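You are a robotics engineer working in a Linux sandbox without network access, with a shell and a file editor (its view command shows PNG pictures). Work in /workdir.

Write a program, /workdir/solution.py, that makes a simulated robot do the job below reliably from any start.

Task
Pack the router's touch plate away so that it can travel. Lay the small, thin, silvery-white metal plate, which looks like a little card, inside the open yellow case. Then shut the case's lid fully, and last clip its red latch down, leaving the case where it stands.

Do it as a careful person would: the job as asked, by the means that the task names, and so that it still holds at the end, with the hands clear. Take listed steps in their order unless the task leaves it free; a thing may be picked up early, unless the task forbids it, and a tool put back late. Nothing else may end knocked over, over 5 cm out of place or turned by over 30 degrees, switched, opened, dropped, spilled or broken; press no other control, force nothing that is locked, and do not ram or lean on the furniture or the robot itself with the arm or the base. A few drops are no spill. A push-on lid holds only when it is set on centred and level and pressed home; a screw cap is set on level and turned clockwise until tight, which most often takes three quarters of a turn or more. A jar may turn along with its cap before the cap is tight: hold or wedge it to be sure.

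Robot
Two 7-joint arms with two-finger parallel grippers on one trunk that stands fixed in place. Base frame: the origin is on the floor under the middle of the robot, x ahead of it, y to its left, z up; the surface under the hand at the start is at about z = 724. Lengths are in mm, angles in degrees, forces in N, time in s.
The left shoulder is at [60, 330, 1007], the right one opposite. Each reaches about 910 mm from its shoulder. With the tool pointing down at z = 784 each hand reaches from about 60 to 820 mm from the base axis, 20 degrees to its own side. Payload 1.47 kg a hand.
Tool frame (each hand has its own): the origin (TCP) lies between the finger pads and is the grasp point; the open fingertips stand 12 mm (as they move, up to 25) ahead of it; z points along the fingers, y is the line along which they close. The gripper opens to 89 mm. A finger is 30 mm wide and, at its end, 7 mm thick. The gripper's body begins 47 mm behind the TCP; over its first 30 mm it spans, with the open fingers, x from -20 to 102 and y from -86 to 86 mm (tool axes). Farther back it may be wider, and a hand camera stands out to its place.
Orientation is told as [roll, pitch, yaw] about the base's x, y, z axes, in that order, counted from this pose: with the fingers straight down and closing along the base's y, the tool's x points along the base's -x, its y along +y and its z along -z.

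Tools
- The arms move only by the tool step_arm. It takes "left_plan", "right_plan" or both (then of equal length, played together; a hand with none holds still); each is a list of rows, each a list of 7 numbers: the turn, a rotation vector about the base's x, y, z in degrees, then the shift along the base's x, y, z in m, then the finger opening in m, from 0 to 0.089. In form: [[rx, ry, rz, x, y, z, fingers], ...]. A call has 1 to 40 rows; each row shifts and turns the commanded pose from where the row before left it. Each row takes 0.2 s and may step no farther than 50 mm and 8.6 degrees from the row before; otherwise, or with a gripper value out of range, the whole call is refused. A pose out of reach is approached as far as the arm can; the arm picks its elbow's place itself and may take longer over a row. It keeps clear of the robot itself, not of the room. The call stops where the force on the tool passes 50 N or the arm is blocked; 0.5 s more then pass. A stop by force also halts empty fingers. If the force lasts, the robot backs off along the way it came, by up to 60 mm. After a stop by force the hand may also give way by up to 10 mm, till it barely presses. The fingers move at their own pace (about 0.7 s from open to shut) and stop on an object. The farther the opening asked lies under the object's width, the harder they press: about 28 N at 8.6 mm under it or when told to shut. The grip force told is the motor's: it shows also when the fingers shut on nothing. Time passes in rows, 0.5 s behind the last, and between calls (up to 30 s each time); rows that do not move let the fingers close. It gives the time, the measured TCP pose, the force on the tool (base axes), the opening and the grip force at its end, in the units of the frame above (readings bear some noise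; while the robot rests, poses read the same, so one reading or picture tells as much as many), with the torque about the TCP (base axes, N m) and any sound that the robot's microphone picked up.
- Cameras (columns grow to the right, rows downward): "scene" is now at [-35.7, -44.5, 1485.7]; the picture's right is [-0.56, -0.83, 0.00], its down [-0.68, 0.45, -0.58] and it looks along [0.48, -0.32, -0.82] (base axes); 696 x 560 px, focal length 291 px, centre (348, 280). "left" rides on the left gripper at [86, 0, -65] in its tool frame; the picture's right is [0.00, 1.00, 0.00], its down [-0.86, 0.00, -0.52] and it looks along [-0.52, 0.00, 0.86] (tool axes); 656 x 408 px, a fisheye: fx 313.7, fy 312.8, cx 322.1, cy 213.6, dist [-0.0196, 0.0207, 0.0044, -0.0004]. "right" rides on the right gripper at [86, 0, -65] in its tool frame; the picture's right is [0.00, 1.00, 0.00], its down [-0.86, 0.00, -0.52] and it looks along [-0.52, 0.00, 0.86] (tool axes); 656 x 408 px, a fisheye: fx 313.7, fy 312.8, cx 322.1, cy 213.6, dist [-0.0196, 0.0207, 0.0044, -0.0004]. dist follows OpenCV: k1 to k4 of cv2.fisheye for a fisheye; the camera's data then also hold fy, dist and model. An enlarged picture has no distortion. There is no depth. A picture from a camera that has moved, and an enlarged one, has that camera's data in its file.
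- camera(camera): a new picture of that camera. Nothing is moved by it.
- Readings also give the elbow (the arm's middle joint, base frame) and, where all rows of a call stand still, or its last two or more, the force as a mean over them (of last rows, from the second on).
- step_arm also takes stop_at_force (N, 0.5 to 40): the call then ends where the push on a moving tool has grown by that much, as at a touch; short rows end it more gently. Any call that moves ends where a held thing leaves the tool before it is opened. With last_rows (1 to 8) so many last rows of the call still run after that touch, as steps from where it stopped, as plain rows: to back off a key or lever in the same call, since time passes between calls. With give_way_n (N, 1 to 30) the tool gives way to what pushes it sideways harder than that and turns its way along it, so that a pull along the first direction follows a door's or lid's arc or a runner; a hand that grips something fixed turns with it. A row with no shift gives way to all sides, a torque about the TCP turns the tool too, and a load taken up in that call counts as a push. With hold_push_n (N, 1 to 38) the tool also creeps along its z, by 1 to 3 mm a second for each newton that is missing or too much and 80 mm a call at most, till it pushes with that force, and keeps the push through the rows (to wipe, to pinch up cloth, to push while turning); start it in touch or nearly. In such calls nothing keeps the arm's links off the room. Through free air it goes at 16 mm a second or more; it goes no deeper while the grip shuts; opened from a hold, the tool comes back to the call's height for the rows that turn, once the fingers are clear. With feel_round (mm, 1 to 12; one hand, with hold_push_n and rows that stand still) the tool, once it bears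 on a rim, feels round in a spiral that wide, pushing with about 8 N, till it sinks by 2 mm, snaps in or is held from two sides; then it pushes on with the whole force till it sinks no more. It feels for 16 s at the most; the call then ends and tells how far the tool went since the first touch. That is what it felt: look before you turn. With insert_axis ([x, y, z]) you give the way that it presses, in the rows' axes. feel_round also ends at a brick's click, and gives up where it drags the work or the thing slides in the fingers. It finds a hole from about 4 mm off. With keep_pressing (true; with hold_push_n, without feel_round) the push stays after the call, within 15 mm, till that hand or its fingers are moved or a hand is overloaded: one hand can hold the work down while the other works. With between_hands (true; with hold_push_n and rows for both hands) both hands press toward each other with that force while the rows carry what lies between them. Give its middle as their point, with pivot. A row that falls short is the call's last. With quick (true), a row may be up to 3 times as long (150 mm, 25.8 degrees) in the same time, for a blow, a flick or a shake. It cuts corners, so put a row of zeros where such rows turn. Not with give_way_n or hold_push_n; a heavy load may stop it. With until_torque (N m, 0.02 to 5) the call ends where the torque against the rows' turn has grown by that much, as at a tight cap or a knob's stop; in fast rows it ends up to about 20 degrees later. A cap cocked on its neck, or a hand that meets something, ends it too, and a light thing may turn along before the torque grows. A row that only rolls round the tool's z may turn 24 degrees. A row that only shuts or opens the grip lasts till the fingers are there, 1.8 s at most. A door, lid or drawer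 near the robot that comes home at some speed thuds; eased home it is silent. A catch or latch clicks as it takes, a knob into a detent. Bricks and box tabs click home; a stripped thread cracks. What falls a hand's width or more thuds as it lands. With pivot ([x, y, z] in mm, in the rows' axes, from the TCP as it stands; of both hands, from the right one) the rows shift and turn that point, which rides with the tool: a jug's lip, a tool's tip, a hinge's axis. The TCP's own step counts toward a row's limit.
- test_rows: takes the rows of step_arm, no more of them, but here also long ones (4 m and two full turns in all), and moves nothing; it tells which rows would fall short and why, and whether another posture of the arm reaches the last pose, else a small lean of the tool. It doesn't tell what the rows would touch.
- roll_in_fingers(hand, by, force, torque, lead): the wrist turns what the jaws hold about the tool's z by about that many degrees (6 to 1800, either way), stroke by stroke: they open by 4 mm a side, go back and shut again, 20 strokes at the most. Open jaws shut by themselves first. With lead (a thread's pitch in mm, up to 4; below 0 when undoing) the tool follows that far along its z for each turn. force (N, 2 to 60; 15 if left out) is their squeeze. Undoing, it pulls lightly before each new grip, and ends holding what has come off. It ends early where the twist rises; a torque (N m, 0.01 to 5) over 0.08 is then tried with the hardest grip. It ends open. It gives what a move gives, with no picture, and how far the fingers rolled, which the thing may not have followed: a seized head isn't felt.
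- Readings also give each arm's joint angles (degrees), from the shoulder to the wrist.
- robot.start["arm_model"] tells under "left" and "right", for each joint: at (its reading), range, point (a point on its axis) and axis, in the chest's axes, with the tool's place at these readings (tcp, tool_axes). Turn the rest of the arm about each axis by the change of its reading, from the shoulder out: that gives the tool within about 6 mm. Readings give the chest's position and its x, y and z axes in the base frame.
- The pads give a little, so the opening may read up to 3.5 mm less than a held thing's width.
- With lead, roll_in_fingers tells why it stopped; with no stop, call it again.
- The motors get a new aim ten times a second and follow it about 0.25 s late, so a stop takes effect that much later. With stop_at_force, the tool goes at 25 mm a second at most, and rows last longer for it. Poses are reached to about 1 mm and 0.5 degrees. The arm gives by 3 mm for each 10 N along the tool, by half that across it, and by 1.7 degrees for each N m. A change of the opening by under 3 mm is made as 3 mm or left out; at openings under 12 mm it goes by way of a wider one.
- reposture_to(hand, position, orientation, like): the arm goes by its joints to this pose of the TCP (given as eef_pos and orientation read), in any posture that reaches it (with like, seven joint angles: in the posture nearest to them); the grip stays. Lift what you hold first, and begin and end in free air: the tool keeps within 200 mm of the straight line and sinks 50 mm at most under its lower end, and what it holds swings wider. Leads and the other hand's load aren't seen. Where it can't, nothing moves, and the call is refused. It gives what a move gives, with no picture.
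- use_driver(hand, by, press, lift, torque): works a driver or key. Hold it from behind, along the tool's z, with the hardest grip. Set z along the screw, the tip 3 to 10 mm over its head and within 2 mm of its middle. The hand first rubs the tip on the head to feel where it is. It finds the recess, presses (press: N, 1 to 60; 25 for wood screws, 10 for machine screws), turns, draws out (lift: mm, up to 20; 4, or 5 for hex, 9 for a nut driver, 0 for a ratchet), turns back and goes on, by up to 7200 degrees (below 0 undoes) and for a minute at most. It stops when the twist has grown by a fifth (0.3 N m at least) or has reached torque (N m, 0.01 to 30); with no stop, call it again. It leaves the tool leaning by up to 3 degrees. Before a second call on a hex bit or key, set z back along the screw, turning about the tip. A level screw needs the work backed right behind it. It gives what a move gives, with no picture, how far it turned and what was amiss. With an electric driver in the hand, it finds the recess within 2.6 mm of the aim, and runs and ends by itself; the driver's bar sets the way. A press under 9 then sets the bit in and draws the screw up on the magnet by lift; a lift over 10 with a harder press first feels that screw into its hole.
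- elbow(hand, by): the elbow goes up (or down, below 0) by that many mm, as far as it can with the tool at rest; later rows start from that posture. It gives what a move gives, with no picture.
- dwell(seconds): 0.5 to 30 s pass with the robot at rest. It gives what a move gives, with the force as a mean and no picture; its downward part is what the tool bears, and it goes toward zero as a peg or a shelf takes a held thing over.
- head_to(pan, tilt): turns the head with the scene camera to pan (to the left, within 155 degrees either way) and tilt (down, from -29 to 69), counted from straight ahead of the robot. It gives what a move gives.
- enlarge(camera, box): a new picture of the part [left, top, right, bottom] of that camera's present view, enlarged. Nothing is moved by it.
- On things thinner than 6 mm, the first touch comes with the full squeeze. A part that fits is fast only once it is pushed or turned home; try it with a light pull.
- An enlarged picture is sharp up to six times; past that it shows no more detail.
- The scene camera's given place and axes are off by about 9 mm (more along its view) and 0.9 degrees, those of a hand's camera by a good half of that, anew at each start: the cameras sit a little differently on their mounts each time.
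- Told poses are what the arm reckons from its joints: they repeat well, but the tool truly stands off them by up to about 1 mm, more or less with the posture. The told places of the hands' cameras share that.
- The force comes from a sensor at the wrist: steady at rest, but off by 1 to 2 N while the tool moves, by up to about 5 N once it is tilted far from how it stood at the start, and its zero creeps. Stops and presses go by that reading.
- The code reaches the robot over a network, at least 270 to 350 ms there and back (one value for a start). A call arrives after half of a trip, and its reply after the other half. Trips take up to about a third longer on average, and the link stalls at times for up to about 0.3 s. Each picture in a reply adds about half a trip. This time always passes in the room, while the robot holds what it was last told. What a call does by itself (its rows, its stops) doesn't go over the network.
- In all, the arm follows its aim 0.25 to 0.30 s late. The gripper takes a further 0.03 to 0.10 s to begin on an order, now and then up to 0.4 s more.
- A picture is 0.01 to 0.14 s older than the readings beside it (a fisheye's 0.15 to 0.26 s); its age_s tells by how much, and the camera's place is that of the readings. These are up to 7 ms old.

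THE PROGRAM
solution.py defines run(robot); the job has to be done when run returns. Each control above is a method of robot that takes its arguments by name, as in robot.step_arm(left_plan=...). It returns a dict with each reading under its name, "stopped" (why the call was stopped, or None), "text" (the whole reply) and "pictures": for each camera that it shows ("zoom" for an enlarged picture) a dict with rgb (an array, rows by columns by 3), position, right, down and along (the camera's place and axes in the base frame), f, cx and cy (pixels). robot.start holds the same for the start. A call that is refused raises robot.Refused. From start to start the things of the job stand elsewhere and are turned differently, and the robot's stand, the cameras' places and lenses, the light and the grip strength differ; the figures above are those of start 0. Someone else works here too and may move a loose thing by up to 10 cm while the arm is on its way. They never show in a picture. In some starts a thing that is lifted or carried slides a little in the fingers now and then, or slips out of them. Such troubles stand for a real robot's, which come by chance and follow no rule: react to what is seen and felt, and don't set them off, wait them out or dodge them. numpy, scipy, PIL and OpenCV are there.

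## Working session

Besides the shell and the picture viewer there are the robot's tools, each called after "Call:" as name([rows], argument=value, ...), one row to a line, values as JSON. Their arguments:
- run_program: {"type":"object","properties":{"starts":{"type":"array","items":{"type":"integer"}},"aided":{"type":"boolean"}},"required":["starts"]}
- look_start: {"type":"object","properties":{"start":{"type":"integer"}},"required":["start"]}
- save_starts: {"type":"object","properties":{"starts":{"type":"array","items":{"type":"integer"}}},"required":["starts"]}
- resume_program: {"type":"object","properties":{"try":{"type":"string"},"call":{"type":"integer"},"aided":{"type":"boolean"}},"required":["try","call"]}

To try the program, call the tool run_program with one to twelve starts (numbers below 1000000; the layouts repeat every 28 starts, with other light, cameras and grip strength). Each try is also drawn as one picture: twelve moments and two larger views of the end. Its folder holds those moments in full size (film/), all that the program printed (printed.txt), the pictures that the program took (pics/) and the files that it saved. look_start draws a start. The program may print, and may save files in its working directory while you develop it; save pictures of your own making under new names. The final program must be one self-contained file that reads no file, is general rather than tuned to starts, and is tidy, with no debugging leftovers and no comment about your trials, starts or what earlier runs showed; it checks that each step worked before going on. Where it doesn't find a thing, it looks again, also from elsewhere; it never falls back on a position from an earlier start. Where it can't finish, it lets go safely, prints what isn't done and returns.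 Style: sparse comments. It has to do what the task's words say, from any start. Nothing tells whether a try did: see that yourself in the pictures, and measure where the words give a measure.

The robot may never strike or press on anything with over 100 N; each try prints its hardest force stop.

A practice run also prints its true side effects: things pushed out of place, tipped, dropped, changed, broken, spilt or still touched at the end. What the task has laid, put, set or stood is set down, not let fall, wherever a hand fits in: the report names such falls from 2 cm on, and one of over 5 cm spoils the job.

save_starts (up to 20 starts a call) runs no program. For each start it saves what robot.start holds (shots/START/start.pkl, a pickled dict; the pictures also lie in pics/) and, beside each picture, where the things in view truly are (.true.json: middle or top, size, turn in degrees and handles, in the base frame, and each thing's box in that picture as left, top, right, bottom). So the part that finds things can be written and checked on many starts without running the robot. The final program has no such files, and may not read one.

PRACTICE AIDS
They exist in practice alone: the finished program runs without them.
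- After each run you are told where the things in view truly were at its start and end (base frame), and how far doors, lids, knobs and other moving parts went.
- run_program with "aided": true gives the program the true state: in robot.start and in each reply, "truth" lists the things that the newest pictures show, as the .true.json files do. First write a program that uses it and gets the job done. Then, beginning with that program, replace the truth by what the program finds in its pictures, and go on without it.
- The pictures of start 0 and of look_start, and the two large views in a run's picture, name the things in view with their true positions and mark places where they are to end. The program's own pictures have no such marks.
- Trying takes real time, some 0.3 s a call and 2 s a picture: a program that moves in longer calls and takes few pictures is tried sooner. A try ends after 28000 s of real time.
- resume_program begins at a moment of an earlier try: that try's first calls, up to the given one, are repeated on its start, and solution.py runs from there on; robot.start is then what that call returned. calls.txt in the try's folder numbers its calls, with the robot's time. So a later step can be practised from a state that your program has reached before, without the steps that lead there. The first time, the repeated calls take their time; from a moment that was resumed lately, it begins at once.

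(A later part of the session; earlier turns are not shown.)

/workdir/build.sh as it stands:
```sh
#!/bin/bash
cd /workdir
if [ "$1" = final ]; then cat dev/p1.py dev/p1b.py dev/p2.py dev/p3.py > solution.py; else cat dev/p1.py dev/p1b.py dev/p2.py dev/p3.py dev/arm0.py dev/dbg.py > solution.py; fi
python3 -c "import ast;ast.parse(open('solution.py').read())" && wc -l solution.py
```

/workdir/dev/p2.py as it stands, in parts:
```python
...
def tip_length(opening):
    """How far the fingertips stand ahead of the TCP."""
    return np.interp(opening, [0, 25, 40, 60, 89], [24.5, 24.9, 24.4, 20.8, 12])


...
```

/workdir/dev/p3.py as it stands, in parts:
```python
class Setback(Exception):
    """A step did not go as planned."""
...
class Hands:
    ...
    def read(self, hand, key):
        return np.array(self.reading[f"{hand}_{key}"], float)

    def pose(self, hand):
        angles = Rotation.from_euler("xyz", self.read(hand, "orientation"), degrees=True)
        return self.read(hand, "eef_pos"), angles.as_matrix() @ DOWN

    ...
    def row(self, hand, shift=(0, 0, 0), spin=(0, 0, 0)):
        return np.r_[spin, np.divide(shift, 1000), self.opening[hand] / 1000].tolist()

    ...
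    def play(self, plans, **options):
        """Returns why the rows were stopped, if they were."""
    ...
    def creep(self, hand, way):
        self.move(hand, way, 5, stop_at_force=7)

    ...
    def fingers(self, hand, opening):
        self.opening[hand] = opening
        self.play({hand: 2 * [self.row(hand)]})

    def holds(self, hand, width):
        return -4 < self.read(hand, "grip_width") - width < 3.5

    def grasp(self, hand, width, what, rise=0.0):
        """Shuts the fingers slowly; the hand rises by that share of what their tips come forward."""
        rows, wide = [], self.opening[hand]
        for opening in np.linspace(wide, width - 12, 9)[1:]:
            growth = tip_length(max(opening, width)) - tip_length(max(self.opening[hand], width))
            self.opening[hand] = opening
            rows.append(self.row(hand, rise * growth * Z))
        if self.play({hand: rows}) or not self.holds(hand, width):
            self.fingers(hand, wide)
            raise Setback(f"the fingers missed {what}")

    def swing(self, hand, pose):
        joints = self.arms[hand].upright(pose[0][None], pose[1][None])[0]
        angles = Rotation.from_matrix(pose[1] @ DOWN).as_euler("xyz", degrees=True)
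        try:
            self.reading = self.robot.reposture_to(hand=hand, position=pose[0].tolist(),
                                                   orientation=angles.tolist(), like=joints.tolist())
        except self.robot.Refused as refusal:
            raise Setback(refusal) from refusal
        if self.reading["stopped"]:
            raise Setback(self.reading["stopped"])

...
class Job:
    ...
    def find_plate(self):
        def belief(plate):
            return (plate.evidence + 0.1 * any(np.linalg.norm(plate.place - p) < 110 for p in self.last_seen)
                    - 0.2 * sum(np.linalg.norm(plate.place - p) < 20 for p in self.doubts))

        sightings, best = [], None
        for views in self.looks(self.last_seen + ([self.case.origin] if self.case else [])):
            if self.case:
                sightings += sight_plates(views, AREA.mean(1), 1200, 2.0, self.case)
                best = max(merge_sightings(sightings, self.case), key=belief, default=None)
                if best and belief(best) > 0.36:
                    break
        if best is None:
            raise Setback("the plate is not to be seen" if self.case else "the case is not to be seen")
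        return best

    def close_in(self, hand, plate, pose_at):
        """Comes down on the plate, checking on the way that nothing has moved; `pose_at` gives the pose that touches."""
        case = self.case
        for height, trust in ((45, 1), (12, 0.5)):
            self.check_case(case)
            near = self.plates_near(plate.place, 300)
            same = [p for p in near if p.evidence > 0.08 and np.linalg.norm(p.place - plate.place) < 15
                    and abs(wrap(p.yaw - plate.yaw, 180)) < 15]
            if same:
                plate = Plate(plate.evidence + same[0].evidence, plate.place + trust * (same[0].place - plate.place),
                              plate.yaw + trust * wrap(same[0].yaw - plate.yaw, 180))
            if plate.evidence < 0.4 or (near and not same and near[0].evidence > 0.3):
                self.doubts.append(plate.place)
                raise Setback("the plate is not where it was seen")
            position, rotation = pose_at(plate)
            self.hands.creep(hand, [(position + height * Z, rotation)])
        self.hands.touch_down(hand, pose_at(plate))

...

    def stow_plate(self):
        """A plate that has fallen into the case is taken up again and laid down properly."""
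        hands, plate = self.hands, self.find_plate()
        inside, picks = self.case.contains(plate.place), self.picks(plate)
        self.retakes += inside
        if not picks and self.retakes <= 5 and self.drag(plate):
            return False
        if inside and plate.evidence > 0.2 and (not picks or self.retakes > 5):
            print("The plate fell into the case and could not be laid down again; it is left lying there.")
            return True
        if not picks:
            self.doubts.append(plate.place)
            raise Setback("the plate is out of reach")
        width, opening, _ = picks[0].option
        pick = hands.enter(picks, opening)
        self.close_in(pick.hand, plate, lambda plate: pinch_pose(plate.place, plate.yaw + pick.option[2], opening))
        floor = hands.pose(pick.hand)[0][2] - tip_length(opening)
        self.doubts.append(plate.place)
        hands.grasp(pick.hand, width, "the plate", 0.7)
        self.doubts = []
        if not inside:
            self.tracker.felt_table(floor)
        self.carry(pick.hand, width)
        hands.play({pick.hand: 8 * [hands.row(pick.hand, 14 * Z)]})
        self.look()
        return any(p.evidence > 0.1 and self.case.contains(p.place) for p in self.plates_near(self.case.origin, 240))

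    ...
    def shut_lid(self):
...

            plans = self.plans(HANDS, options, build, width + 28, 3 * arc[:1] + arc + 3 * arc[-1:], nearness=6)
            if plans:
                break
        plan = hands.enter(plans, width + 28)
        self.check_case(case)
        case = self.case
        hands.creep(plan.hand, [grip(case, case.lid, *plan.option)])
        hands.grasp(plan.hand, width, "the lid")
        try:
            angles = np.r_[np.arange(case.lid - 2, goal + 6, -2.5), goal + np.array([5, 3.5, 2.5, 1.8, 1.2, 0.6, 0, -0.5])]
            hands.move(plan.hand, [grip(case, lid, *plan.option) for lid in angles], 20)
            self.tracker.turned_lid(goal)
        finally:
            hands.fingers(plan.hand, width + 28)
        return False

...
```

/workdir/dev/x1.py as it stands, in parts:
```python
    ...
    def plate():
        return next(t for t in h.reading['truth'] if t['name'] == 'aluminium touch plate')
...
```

```bash
cd /workdir; cat dev/p2.py; cat dev/dbg.py; cat dev/arm0.py | head -20; cat last.sh
```

```text
DOWN = np.diag([-1.0, 1.0, -1.0])
TRAVEL_HEIGHT, GATE_RADIUS = TABLE + 350, 220.0
MAST = np.array([[0, 0, z, 60] for z in range(800, 1500, 80)])


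def tip_length(opening):
    """How far the fingertips stand ahead of the TCP."""
    return np.interp(opening, [0, 25, 40, 60, 89], [24.5, 24.9, 24.4, 20.8, 12])


def hand_spheres(opening):
    """The gripper, camera and wrist as (x, y, z, radius) in the tool frame; the fingertips come first."""
    half, tip = opening / 2, tip_length(opening)
    pairs = [(8, half + 4, tip - 7, 7), (-8, half + 4, tip - 7, 7), (7, half + 7, tip - 22, 10),
             (-7, half + 7, tip - 22, 10), (0, half + 5, tip - 44, 15), (0, 25 + 0.85 * half, -43, 15),
             (0, 42 + 0.72 * half, -50 - 0.35 * half, 16), (0, 26, -78, 33), (0, 18, -112, 43),
             (-34, 10, -105, 30), (86, 6, -73, 27)]
    singles = [(55, 0, -100, 24), (0, 0, -160, 50), (0, 0, -205, 52)]
    return np.array([(x, s * y, z, r) for x, y, z, r in pairs for s in (-1, 1)] + singles)


def box_distance(points, low, high):
    beyond = np.maximum(np.subtract(low, points), points - high)
    return np.linalg.norm(np.maximum(beyond, 0), axis=-1) + np.minimum(beyond.max(-1), 0)


def case_distance(case, lid, points):
    local = case.local(points)
    on_lid = (local - HINGE) @ turn(Y, lid).T
    parts = [np.maximum(box_distance(local, (-75, -60, 0), (75, 60, 63)), -box_distance(local, (-72, -57, 3), (72, 57, 999))),
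             box_distance(on_lid, (2, -60, 0), (153, 60, 36)), box_distance(on_lid, (22, -7, 36), (133, 7, 68))]
    if lid > 0:
        parts.append(box_distance(on_lid, (153, -17, 4), (199, 17, 22)))
    return np.min(parts, 0)


class Arm:
    """Kinematics for many postures at once."""

    def __init__(self, start, hand):
        model = start["arm_model"][hand]
        chest, origin = np.array(start["chest axes"], float), np.array(start["chest position"], float)
        self.zero, self.limits = np.array(model["at"], float), np.array(model["range"], float)
        self.limits[3, 0] = 22  # the elbow is straight here
        self.points, self.tcp = (np.array(model[key]) @ chest + origin for key in ("point", "tcp"))
        self.axes = np.array(model["axis"]) @ chest
        self.axes /= np.linalg.norm(self.axes, axis=1, keepdims=True)
        self.tool = Rotation.from_matrix((np.array(model["tool_axes"]) @ chest).T).as_matrix()
        self.shoulder, self.side = self.points[0], np.sign(self.points[0, 1])
        self.bumps = []  # postures in which the arm ran into something

    def forward(self, joints):
        rotation, shift, points, axes = np.tile(np.eye(3), (len(joints), 1, 1)), 0, [], []
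        for point, axis, angles in zip(self.points, self.axes, (joints - self.zero).T):
            points.append(rotation @ point + shift)
            axes.append(rotation @ axis)
            rotation = rotation @ turn(axis, angles)
            shift = points[-1] - rotation @ point
        return rotation @ self.tcp + shift, rotation @ self.tool, np.stack(points, 1), np.stack(axes, 1)

    def solve(self, positions, rotations, joints, rounds):
        """Postures near the given ones with the elbow kept on top, and how far they miss in mm."""
        for _ in range(rounds):
            tcp, tool, points, axes = self.forward(joints)
            error = np.c_[(positions - tcp) / 300, np.cross(tool, rotations, axis=1).sum(2) / 2]
            jacobian = np.dstack([np.cross(axes, tcp[:, None] - points) / 300, axes])
            normal = jacobian @ jacobian.transpose(0, 2, 1) + np.diag([1e-3, 1e-3, 0.02, 1e-3, 1e-3, 1e-3, 1e-3])
            step = np.degrees(np.linalg.solve(normal, jacobian @ error[..., None])[..., 0])
            joints = (joints + step / np.maximum(1, abs(step).max(1, keepdims=True) / 25)).clip(*self.limits.T)
        return joints, 300 * np.linalg.norm(error, axis=1)

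    def upright(self, positions, rotations):
        """The plain elbow-up postures for poses with the tool straight down."""
        bearing, heading = (np.degrees(np.arctan2(v[:, 1], v[:, 0])) for v in (positions - self.shoulder, rotations[:, :, 0]))
        joints = np.tile([0.0, -50, 0, 140, 0, 90, 0], (len(positions), 1))
        joints[:, 0], joints[:, 6] = -self.side * bearing, self.side * wrap(heading - bearing)
        return self.solve(positions, rotations, joints, 10)[0]

    def spheres(self, joints, opening):
        tcp, tool, points, _ = self.forward(joints)
        hand, along = hand_spheres(opening), np.linspace(0, 1, 5)[:, None]
        links = [points[:, [a]] * (1 - along) + points[:, [b]] * along for a, b in ((0, 3), (3, 5))]
        centres = np.concatenate([tcp[:, None] + hand[:, :3] @ tool.transpose(0, 2, 1), *links], 1)
        return centres, np.r_[hand[:, 3], np.full(6, 70), 62, 58, 58, 58]

    def gate(self, position, rotation):
        """A pose high and near the shoulder from which to reach out to the given one."""
        bearing = (position - self.shoulder) * [1, 1, 0]
        place = self.shoulder * [1, 1, 0] + GATE_RADIUS * bearing / np.linalg.norm(bearing) + TRAVEL_HEIGHT * Z
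        twist = rotation @ DOWN
        return place, turn(Z, np.degrees(np.arctan2(twist[1, 0] - twist[0, 1], twist[0, 0] + twist[1, 1]))) @ DOWN

    def lookout(self, spot, twist):
        """A pose high over a spot, or as near to it as is easy."""
        x, y, _ = spot - self.shoulder
        bearing = np.degrees(np.arctan2(y, x))
        place = self.shoulder * [1, 1, 0] + turn(Z, bearing) @ [np.clip(np.hypot(x, y), 250, 560), 0, TRAVEL_HEIGHT]
        return place, turn(Z, bearing + 180 + twist) @ DOWN

    def way_in(self, position, rotation, lid, standoff=70):
        """The gate, a pose overhead, and a pose a little back along the tool."""
        height = TABLE + (325 if lid > 10 else 225)
        back = position - np.clip(height - position[2], 0, standoff) * rotation[:, 2]
        over = np.r_[back[:2], max(back[2], height)]
        wrist = over - 247 * rotation[:, 2] - self.shoulder
        over[:2] -= wrist[:2] * max(0, 1 - np.sqrt(max(680 ** 2 - wrist[2] ** 2, 1)) / np.linalg.norm(wrist[:2]))
        return [self.gate(over, rotation), (over, rotation), (back, rotation)]


def way_costs(arm, ways, opening, case, lids, clutter, others, joints, nearness):
    """What each way costs in strain and nearness (inf: impassable), and the postures at its poses."""
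    positions, rotations = (np.array([[pose[i] for pose in way] for way in ways]) for i in (0, 1))
    lids = np.broadcast_to(lids, positions.shape[1])
    joints = arm.upright(positions[:, 0], rotations[:, 0]) if joints is None else np.tile(joints, (len(ways), 1))
    costs, postures = np.zeros(len(ways)), [joints.copy()]
    right_bound = min(case.origin[1] - 290, -360)  # the extractor's pipe stands past the right end of the bench
    for k in range(len(lids) - 1):
        live = np.flatnonzero(np.isfinite(costs))
        if not len(live):
            break
        shift = positions[live, k + 1] - positions[live, k]
        spin = Rotation.from_matrix(rotations[live, k + 1] @ rotations[live, k].transpose(0, 2, 1)).as_rotvec()
        length = np.maximum(np.linalg.norm(shift, axis=1), 150 * np.linalg.norm(spin, axis=1))
        worst, steps = np.zeros(len(live)), int(length.max() / 30) + 1
        for t in np.arange(1, steps + 1) / steps:
            rotation = Rotation.from_rotvec(t * spin).as_matrix() @ rotations[live, k]
            posture, miss = arm.solve(positions[live, k] + t * shift, rotation, joints[live], 5)
            centres, radii = arm.spheres(posture, opening)
            gap = case_distance(case, lids[k] + t * (lids[k + 1] - lids[k]), centres) - radii
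            gap[:, :8] += nearness  # how much closer the fingers may come
            apart = np.linalg.norm(centres[:, 12:, None] - others[:, :3], axis=-1) - radii[12:, None] - others[:, 3]
            gap, apart = gap.min(1), apart.min((1, 2))
            slack = np.minimum(posture - arm.limits[:, 0], arm.limits[:, 1] - posture).min(1)
            swing = abs(posture - joints[live]).max(1)
            low, busy = (TABLE + 115 - centres[..., 2] + radii).clip(1) / 40, clutter.at(centres)
            outboard = ((right_bound - centres[..., 1] + radii) * (centres[..., 0] > 350)).clip(0).max(1)
            cost = (3 * np.exp(-gap / 8) + 3 * np.exp(-apart / 25) + 4 * np.exp(-slack / 8) + (swing / 30) ** 2
                    + 0.5 * (low.clip(0, 1) * busy)[:, :12].sum(1) + 2 * (low ** 2 * (busy + 0.1))[:, 12:].sum(1) + outboard / 4
                    + sum(30 * np.exp(-abs(posture - bump)[:, :6].max(1) / 20) for bump in arm.bumps))
            cost[(miss > 2) | (gap < 0) | (apart < 0) | (slack < 3)] = np.inf
            worst, joints[live] = np.maximum(worst, cost), posture
        costs[live] += worst + length / 400
        postures.append(joints.copy())
    return costs, np.stack(postures, 1)


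def pinch_pose(place, yaw, opening):
    """The hand upright with its fingertips at a place."""
    return place + tip_length(opening) * Z, turn(Z, yaw) @ DOWN


def carry_way(case, start, width, detour, early, place, yaw):
    """Level from a pose, by a halt outside the case, till past its rim; then down onto a place (case frame)."""
    end, height = case.at(place), start[0][2] - tip_length(width)
    heading = np.degrees(np.arctan2(-start[1][1, 0], -start[1][0, 0]))
    swing = wrap(case.yaw + yaw - heading)
    if detour is None:
        early = max(0, 1 - 130 / max(np.linalg.norm((end - start[0])[:2]), 1))
        halt = start[0] + early * (end - start[0])
    else:
        halt = case.at(detour)
    line = np.linspace(end, halt, 60)
    clear = case.contains(line[:, None] + OUTLINE * [1.3, 2.1, 1] @ turn(Z, heading + swing).T).all(1)
    brink = line[max(clear.cumprod().sum() - 1, 0)]
    places = [np.r_[brink[:2], height], np.r_[end[:2], min(height, end[2] + 30)], end]
    return ([start, pinch_pose(np.r_[halt[:2], height], heading + early * swing, width)]
            + [pinch_pose(place, heading + swing, width) for place in places])


def edge_pose(case, lid, side, facing, lean):
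    """The hand astride the lid's front edge, beside the latch."""
    rotation = case.axes @ turn(Y, -lid) @ turn(Z, side * lean) @ turn(Y, 90) @ turn(Z, facing) @ DOWN
    return case.on_lid([151, side * 39, 18.5], lid), rotation


def handle_pose(case, lid, facing, pitch, lean):
    """The hand on the lid's handle, its fingers closing across the bar."""
    rotation = case.axes @ turn(Y, -lid) @ turn(X, lean) @ turn(Y, pitch) @ turn(Z, facing) @ DOWN
    return case.on_lid([98, 0, 60.5], lid) - 14 * rotation[:, 2], rotation


def poke_pose(case, point, twist, pitch, lean):
    """The shut hand leaning away from the case, the foremost corner of its fingers at a point (case frame)."""
    outward = case.axes @ turn(Z, 180 if point[0] > 0 else 0)
    rotation = outward @ turn(X, lean) @ turn(Y, -pitch) @ turn(Z, twist) @ DOWN
    corners = np.array([[x, s * y, z] for x in (-15, 15) for s in (-1, 1) for y, z in ((7, 24.5), (14, 14.5))]) @ rotation.T
    return case.at(point) - np.average(corners, 0, np.exp(corners @ outward[:, 0])), rotation


LOOKOUTS = [np.array([430, y, TABLE]) for y in (130, -130)]
OUTLINE = np.array([(x * PLATE_LENGTH / 2, y * PLATE_WIDTH / 2, 0) for x in (-1, 0, 1) for y in (-1, 1)])
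PINCHES = [(PLATE_WIDTH, 44, (0, 180)), (PLATE_WIDTH, 36, (0, 180)), (PLATE_LENGTH, 76, (90, 270))]  # width, opening, turns of the hand
RELEASE = 11.0
DETOURS = [(None, 0)] + [(turn(Z, angle) @ [radius, 0, 0] - 30 * X, early)
                           for angle in range(-120, 121, 40) for radius in (190, 270) for early in (0, 1)]
CARRIES = [(*detour, (depth, 0, CASE_FLOOR), yaw) for detour in DETOURS for depth in (5, 22) for yaw in range(0, 360, 30)]
CARRIES += [(None, 0, (10, side, CASE_FLOOR), yaw) for side in (-12, 12) for yaw in range(0, 360, 30)]
EDGE_GRIPS = list(itertools.product((-1, 1), (90, 270), (-15, 0, 15, 30)))
HANDLE_GRIPS = list(itertools.product((0, 180), range(10, 81, 10), (-24, -12, 0, 12, 24)))
POKES = list(itertools.product((-60, -30, 0, 30, 60), (8, 15, 25), (-20, -10, 0, 10, 20)))
DRAGS = list(itertools.product([(along, across, PLATE_HEIGHT) for along in (0, -16, 16) for across in (0, -11, 11)],
                               range(0, 360, 30)))
RETREATS = list(itertools.product((70, 35, 0), [0 * X] + [turn(Z, angle) @ (140 * X) for angle in range(0, 360, 45)]))
BACKSTOP = (-79, 0, 36)
FOLD = [(113, 0, 100), (110, 0, 75), (107, 0, 60), (101, 0, 49), (94, 0, 41), (88, 0, 38)]


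import time as _time
_run = run
def run(robot):
    np.set_printoptions(suppress=True, precision=1, linewidth=200)
    T = {}
    def note(res):
        for t in res.get('truth') or []: T[t['name']] = t
    note(robot.start)
    S = dict(robot.start)
    if 'arm_model' not in S: S['arm_model'] = ARM
    if any(c not in S.get('pictures', {}) for c in CAMERAS):
        S['pictures'] = {}
        for c in CAMERAS:
            r = robot.camera(camera=c); note(r); S['pictures'][c] = r['pictures'][c]
    class R:
        Refused = robot.Refused
        start = S
        def __getattr__(s, name):
            def f(**k):
                try: res = getattr(robot, name)(**k)
                except robot.Refused as e:
                    print('   REFUSED', name, str(e)[:200]); raise
                note(res)
                if name == 'test_rows':
                    if any('fall short' in key for key in res): print('   test:', res['text'][:300].replace('\n', ' '))
                elif name != 'camera':
                    hs = [h for h in HANDS if h + '_plan' in k or k.get('hand') == h]
                    print(f"   t={res['time_s']:.0f} {name[:4]}", *[f"{h[0]} p={res[h+'_eef_pos']} F={res[h+'_force']} w={res[h+'_grip_width']} J={np.round(res[h+'_joint angles']).astype(int).tolist()}" for h in hs], ('STOP ' + res['stopped'][:14] + ' ' + res['stopped'][30:75]) if res['stopped'] else '', res.get('heard') or '', state())
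                return res
            return f
    def state():
        if 'yellow case' not in T: return ''
        c = T.get('yellow tool case', {})
        P = T.get('aluminium touch plate', {})
        now = f"| case {T['yellow case']['top']} {T['yellow case']['yaw']} tilt {c.get('tilt')} lid {T.get('tool case lid',{}).get('now')} latch {T.get('red case latch',{}).get('now')} plate {P.get('centre')} {P.get('yaw')} {P.get('tilt')}"
        if now == T.get('last'): return ''
        T['last'] = now
        return now
    u0 = CaseTracker.update
    def update(s, views):
        t = _time.time(); r = u0(s, views); e = ''
        if r and 'yellow case' in T:
            c = T['yellow case']; e = np.r_[s.state[:2] - c['top'][:2], wrap(s.state[2] - c['yaw']), s.state[3] - T['tool case lid']['now']]
        print(' LOOK', r, s.state[:5], 'sd', np.sqrt(np.diag(s.cov))[:4], 'err', e, f'{_time.time()-t:.1f}s')
        return r
    CaseTracker.update = update
    global merge_sightings
    p0 = merge_sightings
    def merge_sightings(*a):
        r = p0(*a); u = []
        for x in r:
            if all(np.linalg.norm(x[1] - y[1]) > 20 for y in u): u.append(x)
        P = T.get('aluminium touch plate')
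        print(' PLATES', [(round(float(e), 2), p[:2].round(1).tolist(), round(float(y))) for e, p, y in u[:3]], P and (P['centre'], P['yaw'], P.get('tilt')))
        return r
    e0 = Hands.enter
    def enter(s, plans, opening):
        print(' PLANS', len(plans), [(round(float(p.cost), 1), p.hand[0], p.option) for p in plans[:3]])
        r = e0(s, plans, opening); print(' TOOK', r.hand, r.option, 'J', r.joints[2].round().astype(int).tolist()); return r
    Hands.enter = enter
    t = _time.time(); _run(R()); print('real', round(_time.time() - t), 'cpu', round(_time.process_time()))
    print(' ' * 1500)

ARM = {'left': {'at': [45.46, 9.44, 6.03, 78.08, -0.99, 92.56, -128.63], 'range': [[-175.0, 175.0], [-116.0, 118.0], [-175.0, 175.0], [-3.0, 181.0], [-175.0, 175.0], [-95.0, 178.0], [-175.0, 175.0]], 'point': [[60.0, 330.0, 0.0], [60.0, 330.0, 0.0], [93.7, 295.8, 289.0], [125.9, 255.2, 280.5], [338.4, -8.6, 373.0], [338.4, -8.6, 373.0], [385.9, -67.9, 276.0]], 'axis': [[0.0, 0.0, -1.0], [0.7127, 0.7014, 0.0], [-0.115, 0.1168, -0.9865], [0.7815, 0.6237, -0.0172], [-0.6237, 0.7804, -0.0443], [0.7811, 0.6244, 0.0], [0.0002, -0.0003, 1.0]], 'slides': [False, False, False, False, False, False, False], 'tcp': [385.8, -67.9, 126.2], 'tool_axes': [[-1.0, -0.0001, 0.0002], [-0.0001, 1.0, 0.0003], [-0.0002, 0.0003, -1.0]]}, 'right': {'at': [-68.57, -38.6, 31.24, 100.91, 20.46, 112.07, 144.77], 'range': [[-175.0, 175.0], [-116.0, 118.0], [-175.0, 175.0], [-3.0, 181.0], [-175.0, 175.0], [-95.0, 178.0], [-175.0, 175.0]], 'point': [[60.0, -330.0, 0.0], [60.0, -330.0, 0.0], [-6.8, -159.8, 229.0], [31.4, -182.6, 257.0], [284.0, -327.8, 453.0], [284.0, -327.8, 453.0], [346.1, -371.6, 356.0]], 'axis': [[0.0, 0.0, 1.0], [0.9309, 0.3653, 0.0], [-0.2279, 0.5807, 0.7815], [0.6478, 0.6897,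 -0.3236], [0.7569, -0.5346, 0.3759], [0.5768, 0.8169, 0.0003], [0.0003, 0.0001, -1.0]], 'slides': [False, False, False, False, False, False, False], 'tcp': [346.1, -371.6, 206.2], 'tool_axes': [[-1.0, -0.0001, -0.0003], [-0.0001, 1.0, 0.0001], [0.0003, 0.0001, -1.0]]}}
#!/bin/bash
# brief log of the runs with the given prefix (default: latest)
cd /workdir; p=${1:-$(ls runs | tail -1 | cut -c1-3)}
for d in $(ls -dv runs/${p}_*); do echo "== $d $(grep -c thud $d/printed.txt) thuds"; grep -v -E '^ ( |LOOK|PLATES|PLANS [1-9]|$)' $d/printed.txt | cut -c1-150 | sed 's/ J \[.*//' | tr '\n' ';' ; echo; grep -o '| case.*' $d/printed.txt | sed -n '1p;$p'; done
```

```bash
cd /workdir; ls runs | tail -30; ls runs/023_start23; head -60 runs/023_start23/printed.txt; head -60 runs/023_start23/calls.txt
```

```text
021_start10
021_start11
021_start3
021_start5
021_start6
021_start7
021_start8
021_start9
022_start12
022_start13
022_start14
022_start15
022_start16
022_start17
022_start18
022_start19
022_start20
022_start21
022_start22
022_start9
023_start2
023_start23
023_start24
023_start25
023_start26
023_start27
023_start31
023_start33
023_start37
023_start44
calls.txt
film
film.png
pics
printed.txt
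solution.py
 LOOK True [593.8 -71.  285.4 104.8 724.3] sd [2.9 2.6 0.5 0.5] err [ 1.8 -1.   0.4 -0.2] 4.2s
   t=7 repo l p=[215.4, 485.6, 1073.9] F=[0.1, 0.2, 0.5] w=88.8 J=[-45, -51, 0, 139, 0, 92, 75]   | case [592.0, -70.0, 728.0] -75.0 tilt None lid 105.0 latch 80.0 plate [342.0, 47.0, 725.0] -88.0 0
   t=12 repo r p=[215.5, -486.1, 1073.8] F=[-0.1, -0.3, 0.0] w=88.8 J=[-44, -51, 0, 139, 0, 92, 75]   
 LOOK True [591.  -66.7 285.5 104.2 724.6] sd [1.8 1.8 0.4 0.5] err [-1.   3.3  0.5 -0.8] 5.0s
 PLATES [(1.03, [344.1, 51.4], 92), (0.06, [747.0, 114.0], 100), (0.05, [731.0, 140.0], 48)] ([342.0, 47.0, 725.0], -88.0, 0)
 PLANS 4 [(41.1, 'l', (25.0, 44, 0)), (41.2, 'l', (25.0, 44, 180)), (41.4, 'r', (25.0, 44, 180))]
   t=37 repo l p=[217.1, 175.8, 1074.2] F=[-0.6, 0.4, -0.2] w=88.8 J=[44, -51, 0, 139, 0, 92, -44]   
   t=41 step l p=[344.4, 51.7, 858.2] F=[-0.6, 0.5, 0.3] w=44.4 J=[42, -4, 2, 141, 0, 43, -44]   | case [592.0, -70.0, 728.0] -75.0 tilt 0 lid 105.0 latch 80.0 plate [342.0, 47.0, 725.0] -88.0 0
 TOOK left (25.0, 44, 0) J [44, -4, 0, 141, 0, 43, -44]
 LOOK True [591.2 -67.2 285.5 104.3 724.6] sd [1.1 1.2 0.4 0.4] err [-0.8  2.8  0.5 -0.7] 4.2s
 PLATES [(1.22, [342.8, 50.0], 92), (0.11, [224.1, -67.1], 172), (0.06, [225.6, -40.2], 165)] ([342.0, 47.0, 725.0], -88.0, 0)
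   t=51 step l p=[342.5, 50.5, 793.5] F=[-0.3, 0.3, 0.1] w=44.4 J=[42, 5, 3, 144, 0, 31, -43]   
 LOOK True [591.3 -66.8 285.4 104.3 724.5] sd [1.1 1.2 0.4 0.4] err [-0.7  3.2  0.4 -0.7] 2.4s
 PLATES [(0.71, [342.8, 50.1], 92), (0.08, [222.8, -65.5], 172), (0.07, [222.8, -38.5], 168)] ([342.0, 47.0, 725.0], -88.0, 0)
   t=58 step l p=[342.9, 50.1, 760.4] F=[-0.3, 0.2, 0.4] w=44.4 J=[42, 11, 3, 144, -1, 25, -42]   
   t=59 step l p=[343.1, 50.0, 755.4] F=[-0.3, 0.7, 0.3] w=44.4 J=[42, 12, 2, 144, -2, 25, -42]   
   t=62 step l p=[343.5, 49.2, 747.9] F=[-0.1, 0.3, 0.3] w=44.4 J=[42, 13, 2, 144, -2, 23, -42] STOP stopped in row  the force on the tool changed by as much as   
   t=65 step l p=[343.3, 49.5, 749.1] F=[1.1, 1.1, 3.0] w=24.8 J=[42, 13, 3, 144, -2, 23, -42]   | case [592.0, -70.0, 728.0] -75.0 tilt 0 lid 105.0 latch 80.0 plate [343.0, 47.0, 726.0] -88.0 0
   t=70 step l p=[342.8, 49.9, 821.2] F=[-1.0, -0.1, -0.6] w=24.8 J=[41, 1, 4, 143, 0, 36, -43]   | case [592.0, -70.0, 728.0] -75.0 tilt 0 lid 105.0 latch 80.0 plate [343.0, 47.0, 798.0] -88.0 0
   t=74 step l p=[399.4, -91.0, 821.2] F=[-0.4, -0.2, 0.1] w=13.9 J=[39, 25, 13, 110, -7, 46, -95] STOP stopped in row  the held thing left the tool; the commanded   | case [592.0, -70.0, 728.0] -75.0 tilt 0 lid 105.0 latch 80.0 plate [387.0, -79.0, 736.0] -128.0 90
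   t=75 step l p=[399.4, -90.9, 821.1] F=[-0.7, 0.2, -0.2] w=36.0 J=[39, 24, 13, 110, -7, 46, -95]   
stow_plate: what was held has slipped from the fingers
   t=77 step l p=[399.1, -90.9, 891.4] F=[-0.2, 0.6, -0.4] w=36.0 J=[38, 18, 14, 107, -5, 56, -96]   
   t=82 step l p=[198.9, 158.5, 1073.9] F=[0.0, 0.0, 0.4] w=36.0 J=[39, -52, 7, 139, 5, 92, -107]   
   t=86 repo l p=[215.9, 485.6, 1073.9] F=[-0.2, 0.1, 0.0] w=36.0 J=[-45, -51, 0, 139, 0, 92, 75]   
   t=88 step l p=[215.9, 485.4, 1073.8] F=[0.0, 0.2, 0.0] w=88.8 J=[-45, -51, 0, 139, 0, 92, 75]   
 LOOK True [591.4 -66.5 285.4 104.3 724.2] sd [1.1 1.2 0.4 0.4] err [-0.6  3.5  0.4 -0.7] 2.8s
 PLATES [(0.25, [390.5, -81.5], 51), (0.07, [749.0, 114.0], 104), (0.05, [549.0, 302.0], 76)] ([387.0, -79.0, 736.0], -128.0, 90)
   t=106 repo r p=[239.9, -203.3, 1074.0] F=[0.3, -0.2, -0.2] w=88.8 J=[36, -51, 0, 139, 0, 92, 0]   
   t=108 step r p=[399.5, -90.2, 1073.4] F=[-0.1, -0.4, -0.7] w=88.8 J=[34, -12, 1, 112, 0, 80, 0]   
 LOOK True [590.7 -66.7 285.4 104.3 724.2] sd [0.7 1.2 0.3 0.4] err [-1.3  3.3  0.4 -0.7] 12.1s
   t=114 step r p=[399.2, -90.4, 1073.9] F=[-0.1, -0.3, -0.2] w=88.8 J=[34, -12, 1, 112, 0, 80, 0]   
   t=117 step r p=[240.1, -203.1, 1073.9] F=[-0.1, -0.6, -0.4] w=88.8 J=[35, -51, 0, 139, 0, 92, 0]   
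   t=120 repo r p=[215.3, -485.8, 1074.4] F=[0.3, -0.5, -0.2] w=88.8 J=[-45, -51, 0, 139, 0, 92, 75]   
 PLATES [(0.33, [388.5, -82.9], 49), (0.07, [749.0, 114.0], 104), (0.05, [549.0, 302.0], 76)] ([387.0, -79.0, 736.0], -128.0, 90)
 PLANS 4 [(41.9, 'l', (25.0, 44, 0)), (43.6, 'r', (25.0, 44, 180)), (45.1, 'l', (25.0, 44, 180))]
   t=134 repo l p=[196.9, 157.9, 1074.2] F=[-0.5, 0.0, 0.0] w=88.8 J=[51, -51, 0, 139, 0, 92, -79]   
   t=139 step l p=[388.5, -83.0, 858.0] F=[-0.5, -0.3, 0.2] w=43.9 J=[52, 18, 0, 112, 0, 49, -80]   
 TOOK left (25.0, 44, 0) J [51, 18, 0, 113, 0, 49, -79]
 LOOK True [590.9 -67.7 285.3 104.5 724.2] sd [0.6 1.  0.3 0.4] err [-1.1  2.3  0.3 -0.5] 2.1s
 PLATES [(0.19, [389.5, -79.6], 56), (0.07, [511.5, -22.9], 92), (0.05, [507.0, -208.9], 4)] ([387.0, -79.0, 736.0], -128.0, 90)
   t=148 step l p=[390.0, -80.4, 792.6] F=[-0.3, 0.7, 0.3] w=43.9 J=[52, 25, -1, 115, 1, 40, -73]   
 LOOK True [591.  -67.6 285.3 104.5 724.2] sd [0.7 1.  0.3 0.5] err [-1.   2.4  0.3 -0.5] 2.1s
 PLATES [(0.07, [501.6, -208.1], 1), (0.04, [280.0, -166.6], 116), (0.04, [397.0, -82.6], 56)] ([387.0, -79.0, 736.0], -128.0, 90)
   t=154 step l p=[389.6, -80.0, 759.9] F=[-0.4, 0.2, -0.4] w=43.9 J=[52, 29, 0, 116, 0, 36, -73]   
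   t=156 step l p=[389.5, -79.5, 755.7] F=[-0.3, 0.1, -0.1] w=43.9 J=[52, 29, 0, 116, 0, 35, -73]   
   t=159 step l p=[389.5, -79.4, 747.9] F=[-0.7, 0.3, 0.7] w=43.9 J=[51, 30, 0, 116, 0, 34, -73] STOP stopped in row  the force on the tool changed by as much as   
   t=162 step l p=[389.9, -79.1, 749.2] F=[0.1, 0.0, 2.8] w=12.4 J=[51, 30, 0, 116, 0, 34, -73]   
   t=163 step l p=[388.9, -79.3, 747.9] F=[-0.1, 0.8, 0.3] w=43.6 J=[51, 30, 0, 116, 0, 34, -73]   
stow_plate: the fingers missed the plate
   t=165 step l p=[388.7, -79.3, 818.8] F=[-0.3, 0.5, 0.1] w=43.6 J=[51, 22, 1, 115, 0, 44, -73]   
   t=170 step l p=[197.9, 157.9, 1073.9] F=[-0.5, 0.2, -0.1] w=43.6 J=[51, -51, 0, 139, 0, 92, -73]   
   t=174 repo l p=[216.0, 485.6, 1074.4] F=[-0.1, 0.5, 0.2] w=43.6 J=[-45, -51, 0, 139, 0, 92, 75]   
   t=176 step l p=[216.2, 485.5, 1074.4] F=[-0.1, 1.0, 0.2] w=88.8 J=[-45, -51, 0, 139, 0, 92, 75]   
 LOOK True [591.  -67.4 285.3 104.5 724.2] sd [0.7 1.  0.3 0.5] err [-1.   2.6  0.3 -0.5] 4.1s
 PLATES [(0.21, [386.8, -76.7], 50), (0.09, [293.0, -248.0], 72), (0.09, [727.0, 134.0], 44)] ([387.0, -79.0, 736.0], -128.0, 90)
   t=196 repo r p=[239.4, -203.4, 1074.3] F=[0.2, -0.5, 0.2] w=88.8 J=[35, -51, 0, 139, 0, 92, 0]   
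   t=199 step r p=[400.1, -90.6, 1074.1] F=[0.0, -0.4, 0.0] w=88.8 J=[34, -12, 1, 112, 0, 80, 0]   
 LOOK True [591.  -67.5 285.3 104.6 724.2] sd [0.7 1.  0.3 0.4] err [-1.   2.5  0.3 -0.4] 3.2s
   t=204 step r p=[400.1, -90.8, 1073.7] F=[-0.1, -0.1, -0.1] w=88.8 J=[34, -12, 0, 112, 0, 80, 0]   
1 7.3 s reposture_to
2 12.5 s reposture_to
3 12.8 s camera
4 13.3 s camera
5 13.8 s camera
6 37.0 s reposture_to
7 37.3 s test_rows
8 40.8 s step_arm
9 41.1 s camera
10 41.7 s camera
11 42.1 s camera
12 50.7 s step_arm
13 51.0 s camera
14 51.5 s camera
15 52.0 s camera
16 57.8 s step_arm
17 59.1 s step_arm
18 61.9 s step_arm
19 65.2 s step_arm
20 67.0 s test_rows
21 69.5 s step_arm
22 73.8 s step_arm
23 75.2 s step_arm
24 77.2 s step_arm
25 81.8 s step_arm
26 86.5 s reposture_to
27 88.2 s step_arm
28 88.5 s camera
29 89.0 s camera
30 89.5 s camera
31 105.9 s reposture_to
32 108.3 s step_arm
33 108.7 s camera
34 109.3 s camera
35 109.8 s camera
36 114.3 s step_arm
37 117.0 s step_arm
38 119.6 s reposture_to
39 134.4 s reposture_to
40 134.8 s test_rows
41 139.3 s step_arm
42 139.6 s camera
43 140.1 s camera
44 140.7 s camera
45 147.7 s step_arm
46 148.0 s camera
47 148.5 s camera
48 149.0 s camera
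49 154.5 s step_arm
50 155.8 s step_arm
51 158.7 s step_arm
52 161.9 s step_arm
53 163.3 s step_arm
54 165.3 s step_arm
55 170.2 s step_arm
56 174.2 s reposture_to
57 175.8 s step_arm
58 176.2 s camera
59 176.7 s camera
60 177.2 s camera
```

```bash
cd /workdir; python3 - <<'E'
p='dev/p3.py'; s=open(p).read()
old=s[s.index('    def grasp(self, hand, width, what, rise=0.0):'):s.index('    def swing(self')]
new='''    def grasp(self, hand, width, rise=0.0):
        """Shuts the fingers slowly, rising by that share of what their tips come forward; returns whether they hold."""
        rows = []
        for opening in np.linspace(self.opening[hand], width - 12, 9)[1:]:
            growth = tip_length(max(opening, width)) - tip_length(max(self.opening[hand], width))
            self.opening[hand] = opening
            rows.append(self.row(hand, rise * growth * Z))
        return not self.play({hand: rows}) and self.holds(hand, width)

'''
s=s.replace(old,new)
s=s.replace('''        self.doubts.append(plate.place)
        hands.grasp(pick.hand, width, "the plate", 0.7)
        self.doubts = []
''','''        if not hands.grasp(pick.hand, width, 0.7):
            empty = hands.read(pick.hand, "grip_width") < width - 10
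            self.doubts.append(plate.place)
            hands.fingers(pick.hand, opening)
            if empty:
                self.topple(pick.hand)
            raise Setback("the fingers missed the plate")
        self.doubts = []
''')
s=s.replace('''    def stow_plate(self):
''','''    def topple(self, hand):
        """Passes a finger low over the spot between the open fingers, which lays flat a plate that stands on edge."""
        (position, rotation), opening = self.hands.pose(hand), self.hands.opening[hand]

        def build(arm, side):
            return [(position + 15 * Z + side * way * rotation[:, 1], rotation) for way in (0, opening / 2 + 16)]

        plans = self.plans([hand], [(-1,), (1,)], build, opening, joints=self.hands.read(hand, "joint angles"))
        if plans:
            self.hands.creep(hand, plans[0].way)

    def stow_plate(self):
''')
s=s.replace('''        hands.grasp(plan.hand, width, "the lid")
        try:
''','''        try:
            if not hands.grasp(plan.hand, width):
                raise Setback("the fingers missed the lid")
''')
s=s.replace('''        if best is None:
            raise Setback("the plate is not to be seen" if''','''        if best is None or belief(best) < 0.1:
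            raise Setback("the plate is not to be seen" if''')
open(p,'w').write(s)
E
./build.sh; grep -n "PLATES\|stow_plate" runs/023_start23/printed.txt | cut -c1-170 | sed -n '1,70p'
```

```text
1114 solution.py
5: PLATES [(1.03, [344.1, 51.4], 92), (0.06, [747.0, 114.0], 100), (0.05, [731.0, 140.0], 48)] ([342.0, 47.0, 725.0], -88.0, 0)
11: PLATES [(1.22, [342.8, 50.0], 92), (0.11, [224.1, -67.1], 172), (0.06, [225.6, -40.2], 165)] ([342.0, 47.0, 725.0], -88.0, 0)
14: PLATES [(0.71, [342.8, 50.1], 92), (0.08, [222.8, -65.5], 172), (0.07, [222.8, -38.5], 168)] ([342.0, 47.0, 725.0], -88.0, 0)
22:stow_plate: what was held has slipped from the fingers
28: PLATES [(0.25, [390.5, -81.5], 51), (0.07, [749.0, 114.0], 104), (0.05, [549.0, 302.0], 76)] ([387.0, -79.0, 736.0], -128.0, 90)
35: PLATES [(0.33, [388.5, -82.9], 49), (0.07, [749.0, 114.0], 104), (0.05, [549.0, 302.0], 76)] ([387.0, -79.0, 736.0], -128.0, 90)
41: PLATES [(0.19, [389.5, -79.6], 56), (0.07, [511.5, -22.9], 92), (0.05, [507.0, -208.9], 4)] ([387.0, -79.0, 736.0], -128.0, 90)
44: PLATES [(0.07, [501.6, -208.1], 1), (0.04, [280.0, -166.6], 116), (0.04, [397.0, -82.6], 56)] ([387.0, -79.0, 736.0], -128.0, 90)
50:stow_plate: the fingers missed the plate
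56: PLATES [(0.21, [386.8, -76.7], 50), (0.09, [293.0, -248.0], 72), (0.09, [727.0, 134.0], 44)] ([387.0, -79.0, 736.0], -128.0, 90)
63: PLATES [(0.29, [388.1, -79.9], 51), (0.09, [293.0, -248.0], 72), (0.09, [727.0, 134.0], 44)] ([387.0, -79.0, 736.0], -128.0, 90)
70: PLATES [(0.34, [387.2, -78.1], 52), (0.09, [293.0, -248.0], 72), (0.09, [727.0, 134.0], 44)] ([387.0, -79.0, 736.0], -128.0, 90)
77: PLATES [(0.4, [385.3, -77.2], 52), (0.09, [293.0, -248.0], 72), (0.09, [727.0, 134.0], 44)] ([387.0, -79.0, 736.0], -128.0, 90)
84: PLATES [(0.5, [386.7, -78.8], 52), (0.09, [293.0, -248.0], 72), (0.09, [727.0, 134.0], 44)] ([387.0, -79.0, 736.0], -128.0, 90)
90: PLATES [(0.3, [386.9, -84.9], 41), (0.04, [505.2, -15.8], 104), (0.03, [271.2, -198.8], 96)] ([387.0, -79.0, 736.0], -128.0, 90)
93: PLATES [(0.06, [391.4, -98.4], 44), (0.05, [383.6, -77.0], 48), (0.05, [272.9, -204.9], 96)] ([387.0, -79.0, 736.0], -128.0, 90)
99:stow_plate: the fingers missed the plate
105: PLATES [(0.18, [386.7, -79.5], 49), (0.08, [295.0, -250.0], 72), (0.07, [749.0, 110.0], 100)] ([387.0, -79.0, 736.0], -128.0, 90)
112: PLATES [(0.28, [384.1, -82.6], 45), (0.08, [295.0, -250.0], 72), (0.07, [749.0, 110.0], 100)] ([387.0, -79.0, 736.0], -128.0, 90)
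119: PLATES [(0.32, [383.9, -81.2], 48), (0.08, [295.0, -250.0], 72), (0.07, [749.0, 110.0], 100)] ([387.0, -79.0, 736.0], -128.0, 90)
126: PLATES [(0.36, [383.4, -80.1], 48), (0.08, [295.0, -250.0], 72), (0.07, [749.0, 110.0], 100)] ([387.0, -79.0, 736.0], -128.0, 90)
133: PLATES [(0.49, [385.7, -81.3], 49), (0.08, [295.0, -250.0], 72), (0.07, [749.0, 110.0], 100)] ([387.0, -79.0, 736.0], -128.0, 90)
140: PLATES [(0.63, [386.1, -80.9], 49), (0.11, [685.0, 302.0], 8), (0.08, [295.0, -250.0], 72)] ([387.0, -79.0, 736.0], -128.0, 90)
147: PLATES [(0.81, [387.3, -81.2], 50), (0.11, [685.0, 302.0], 8), (0.08, [295.0, -250.0], 72)] ([387.0, -79.0, 736.0], -128.0, 90)
153: PLATES [(0.38, [391.4, -83.2], 48), (0.05, [505.8, -18.2], 104), (0.0, [274.8, -201.2], 96)] ([387.0, -79.0, 736.0], -128.0, 90)
156: PLATES [(0.09, [392.9, -98.2], 44), (0.09, [511.4, -24.7], 96), (0.06, [382.3, -77.1], 52)] ([387.0, -79.0, 736.0], -128.0, 90)
162:stow_plate: the fingers missed the plate
168: PLATES [(0.19, [386.9, -81.7], 48), (0.08, [751.0, 110.0], 100), (0.06, [243.0, 542.0], 80)] ([387.0, -79.0, 736.0], -128.0, 90)
175: PLATES [(0.28, [387.0, -79.2], 51), (0.08, [751.0, 110.0], 100), (0.06, [243.0, 542.0], 80)] ([387.0, -79.0, 736.0], -128.0, 90)
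182: PLATES [(0.34, [385.9, -78.3], 51), (0.08, [751.0, 110.0], 100), (0.06, [771.0, 304.0], 164)] ([387.0, -79.0, 736.0], -128.0, 90)
189: PLATES [(0.42, [385.2, -78.0], 51), (0.09, [739.0, 160.0], 76), (0.08, [751.0, 110.0], 100)] ([387.0, -79.0, 736.0], -128.0, 90)
196: PLATES [(0.55, [386.7, -79.6], 52), (0.09, [739.0, 160.0], 76), (0.08, [751.0, 110.0], 100)] ([387.0, -79.0, 736.0], -128.0, 90)
203: PLATES [(0.65, [387.2, -79.7], 52), (0.13, [685.0, 302.0], 8), (0.09, [739.0, 160.0], 76)] ([387.0, -79.0, 736.0], -128.0, 90)
210: PLATES [(0.81, [388.0, -80.2], 52), (0.13, [685.0, 302.0], 8), (0.09, [739.0, 160.0], 76)] ([387.0, -79.0, 736.0], -128.0, 90)
217: PLATES [(0.91, [387.2, -80.4], 52), (0.13, [646.9, 536.7], 176), (0.13, [685.0, 302.0], 8)] ([387.0, -79.0, 736.0], -128.0, 90)
223: PLATES [(0.24, [391.0, -82.7], 45), (0.11, [514.7, -27.9], 88), (0.05, [273.2, 38.6], 84)] ([387.0, -79.0, 736.0], -128.0, 90)
226: PLATES [(0.11, [509.8, -206.8], 5), (0.06, [394.0, -84.2], 40), (0.04, [316.0, -213.2], 176)] ([387.0, -79.0, 736.0], -128.0, 90)
232:stow_plate: the fingers missed the plate
238: PLATES [(0.29, [393.0, -87.5], 44), (0.08, [751.0, 112.0], 104), (0.07, [731.0, 134.0], 48)] ([390.0, -82.0, 737.0], -133.0, 90)
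245: PLATES [(0.43, [390.5, -84.0], 42), (0.08, [751.0, 112.0], 104), (0.07, [731.0, 134.0], 48)] ([390.0, -82.0, 737.0], -133.0, 90)
252: PLATES [(0.49, [389.1, -82.6], 43), (0.08, [751.0, 112.0], 104), (0.07, [731.0, 134.0], 48)] ([390.0, -82.0, 737.0], -133.0, 90)
259: PLATES [(0.53, [389.7, -83.0], 44), (0.1, [740.4, 161.4], 75), (0.08, [751.0, 112.0], 104)] ([390.0, -82.0, 737.0], -133.0, 90)
266: PLATES [(0.64, [390.8, -83.6], 45), (0.1, [740.4, 161.4], 75), (0.08, [751.0, 112.0], 104)] ([390.0, -82.0, 737.0], -133.0, 90)
273: PLATES [(0.77, [390.8, -83.3], 44), (0.12, [685.0, 302.0], 8), (0.1, [740.4, 161.4], 75)] ([390.0, -82.0, 737.0], -133.0, 90)
280: PLATES [(0.92, [391.2, -83.8], 44), (0.17, [687.0, 298.1], 10), (0.1, [740.4, 161.4], 75)] ([390.0, -82.0, 737.0], -133.0, 90)
287: PLATES [(1.08, [391.2, -84.2], 44), (0.19, [647.8, 538.3], 176), (0.17, [687.0, 298.1], 10)] ([390.0, -82.0, 737.0], -133.0, 90)
293: PLATES [(0.39, [391.4, -84.8], 41), (0.07, [302.7, -204.7], 169), (0.05, [253.2, -76.7], 96)] ([390.0, -82.0, 737.0], -133.0, 90)
296: PLATES [(0.15, [392.9, -83.8], 40), (0.04, [509.9, -102.8], 40), (0.03, [506.9, -20.3], 100)] ([390.0, -82.0, 737.0], -133.0, 90)
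302:stow_plate: the fingers missed the plate
308: PLATES [(0.25, [390.3, -81.8], 46), (0.1, [751.0, 110.0], 100), (0.09, [733.0, 136.0], 48)] ([390.0, -82.0, 737.0], -133.0, 90)
315: PLATES [(0.37, [389.5, -81.9], 42), (0.1, [751.0, 110.0], 100), (0.09, [733.0, 136.0], 48)] ([390.0, -82.0, 737.0], -133.0, 90)
322: PLATES [(0.43, [389.8, -81.9], 43), (0.1, [751.0, 110.0], 100), (0.09, [733.0, 136.0], 48)] ([390.0, -82.0, 737.0], -133.0, 90)
329: PLATES [(0.47, [390.3, -82.5], 43), (0.1, [751.0, 110.0], 100), (0.09, [740.2, 158.9], 77)] ([390.0, -82.0, 737.0], -133.0, 90)
336: PLATES [(0.59, [390.5, -84.3], 44), (0.1, [751.0, 110.0], 100), (0.09, [740.2, 158.9], 77)] ([390.0, -82.0, 737.0], -133.0, 90)
343: PLATES [(0.72, [390.6, -83.8], 43), (0.1, [751.0, 110.0], 100), (0.09, [740.2, 158.9], 77)] ([390.0, -82.0, 737.0], -133.0, 90)
350: PLATES [(0.88, [391.1, -84.2], 44), (0.1, [585.0, 532.0], 96), (0.1, [751.0, 110.0], 100)] ([390.0, -82.0, 737.0], -133.0, 90)
357: PLATES [(1.0, [390.8, -84.5], 44), (0.18, [647.6, 536.4], 176), (0.1, [585.0, 532.0], 96)] ([390.0, -82.0, 737.0], -133.0, 90)
364: PLATES [(1.05, [390.5, -84.5], 44), (0.18, [647.6, 536.4], 176), (0.1, [585.0, 532.0], 96)] ([390.0, -82.0, 737.0], -133.0, 90)
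371: PLATES [(1.05, [390.5, -84.5], 44), (0.18, [647.6, 536.4], 176), (0.1, [585.0, 532.0], 96)] ([390.0, -82.0, 737.0], -133.0, 90)
378: PLATES [(1.11, [390.8, -84.9], 44), (0.18, [647.6, 536.4], 176), (0.1, [585.0, 532.0], 96)] ([390.0, -82.0, 737.0], -133.0, 90)
385: PLATES [(1.17, [390.6, -84.7], 45), (0.18, [647.6, 536.4], 176), (0.1, [585.0, 532.0], 96)] ([390.0, -82.0, 737.0], -133.0, 90)
392: PLATES [(1.25, [390.7, -84.5], 45), (0.18, [647.6, 536.4], 176), (0.1, [532.5, 278.0], 83)] ([390.0, -82.0, 737.0], -133.0, 90)
398: PLATES [(0.35, [394.7, -87.0], 44), (0.04, [510.7, -18.5], 96), (0.03, [252.7, -80.0], 96)] ([390.0, -82.0, 737.0], -133.0, 90)
401: PLATES [(0.26, [396.2, -87.6], 44), (0.08, [513.2, -25.5], 96), (0.04, [273.2, 33.0], 84)] ([390.0, -82.0, 737.0], -133.0, 90)
407:stow_plate: the fingers missed the plate
413: PLATES [(0.34, [393.2, -89.5], 43), (0.07, [751.0, 110.0], 100), (0.05, [295.0, -252.0], 76)] ([391.0, -82.0, 736.0], -133.0, 90)
420: PLATES [(0.45, [390.8, -85.2], 39), (0.07, [751.0, 110.0], 100), (0.05, [295.0, -252.0], 76)] ([391.0, -82.0, 736.0], -133.0, 90)
427: PLATES [(0.52, [390.9, -84.4], 40), (0.07, [751.0, 110.0], 100), (0.07, [771.0, 304.0], 168)] ([391.0, -82.0, 736.0], -133.0, 90)
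434: PLATES [(0.59, [391.3, -84.7], 42), (0.09, [735.0, 156.0], 80), (0.07, [751.0, 110.0], 100)] ([391.0, -82.0, 736.0], -133.0, 90)
441: PLATES [(0.73, [391.2, -86.0], 42), (0.09, [735.0, 156.0], 80), (0.07, [751.0, 110.0], 100)] ([391.0, -82.0, 736.0], -133.0, 90)
```

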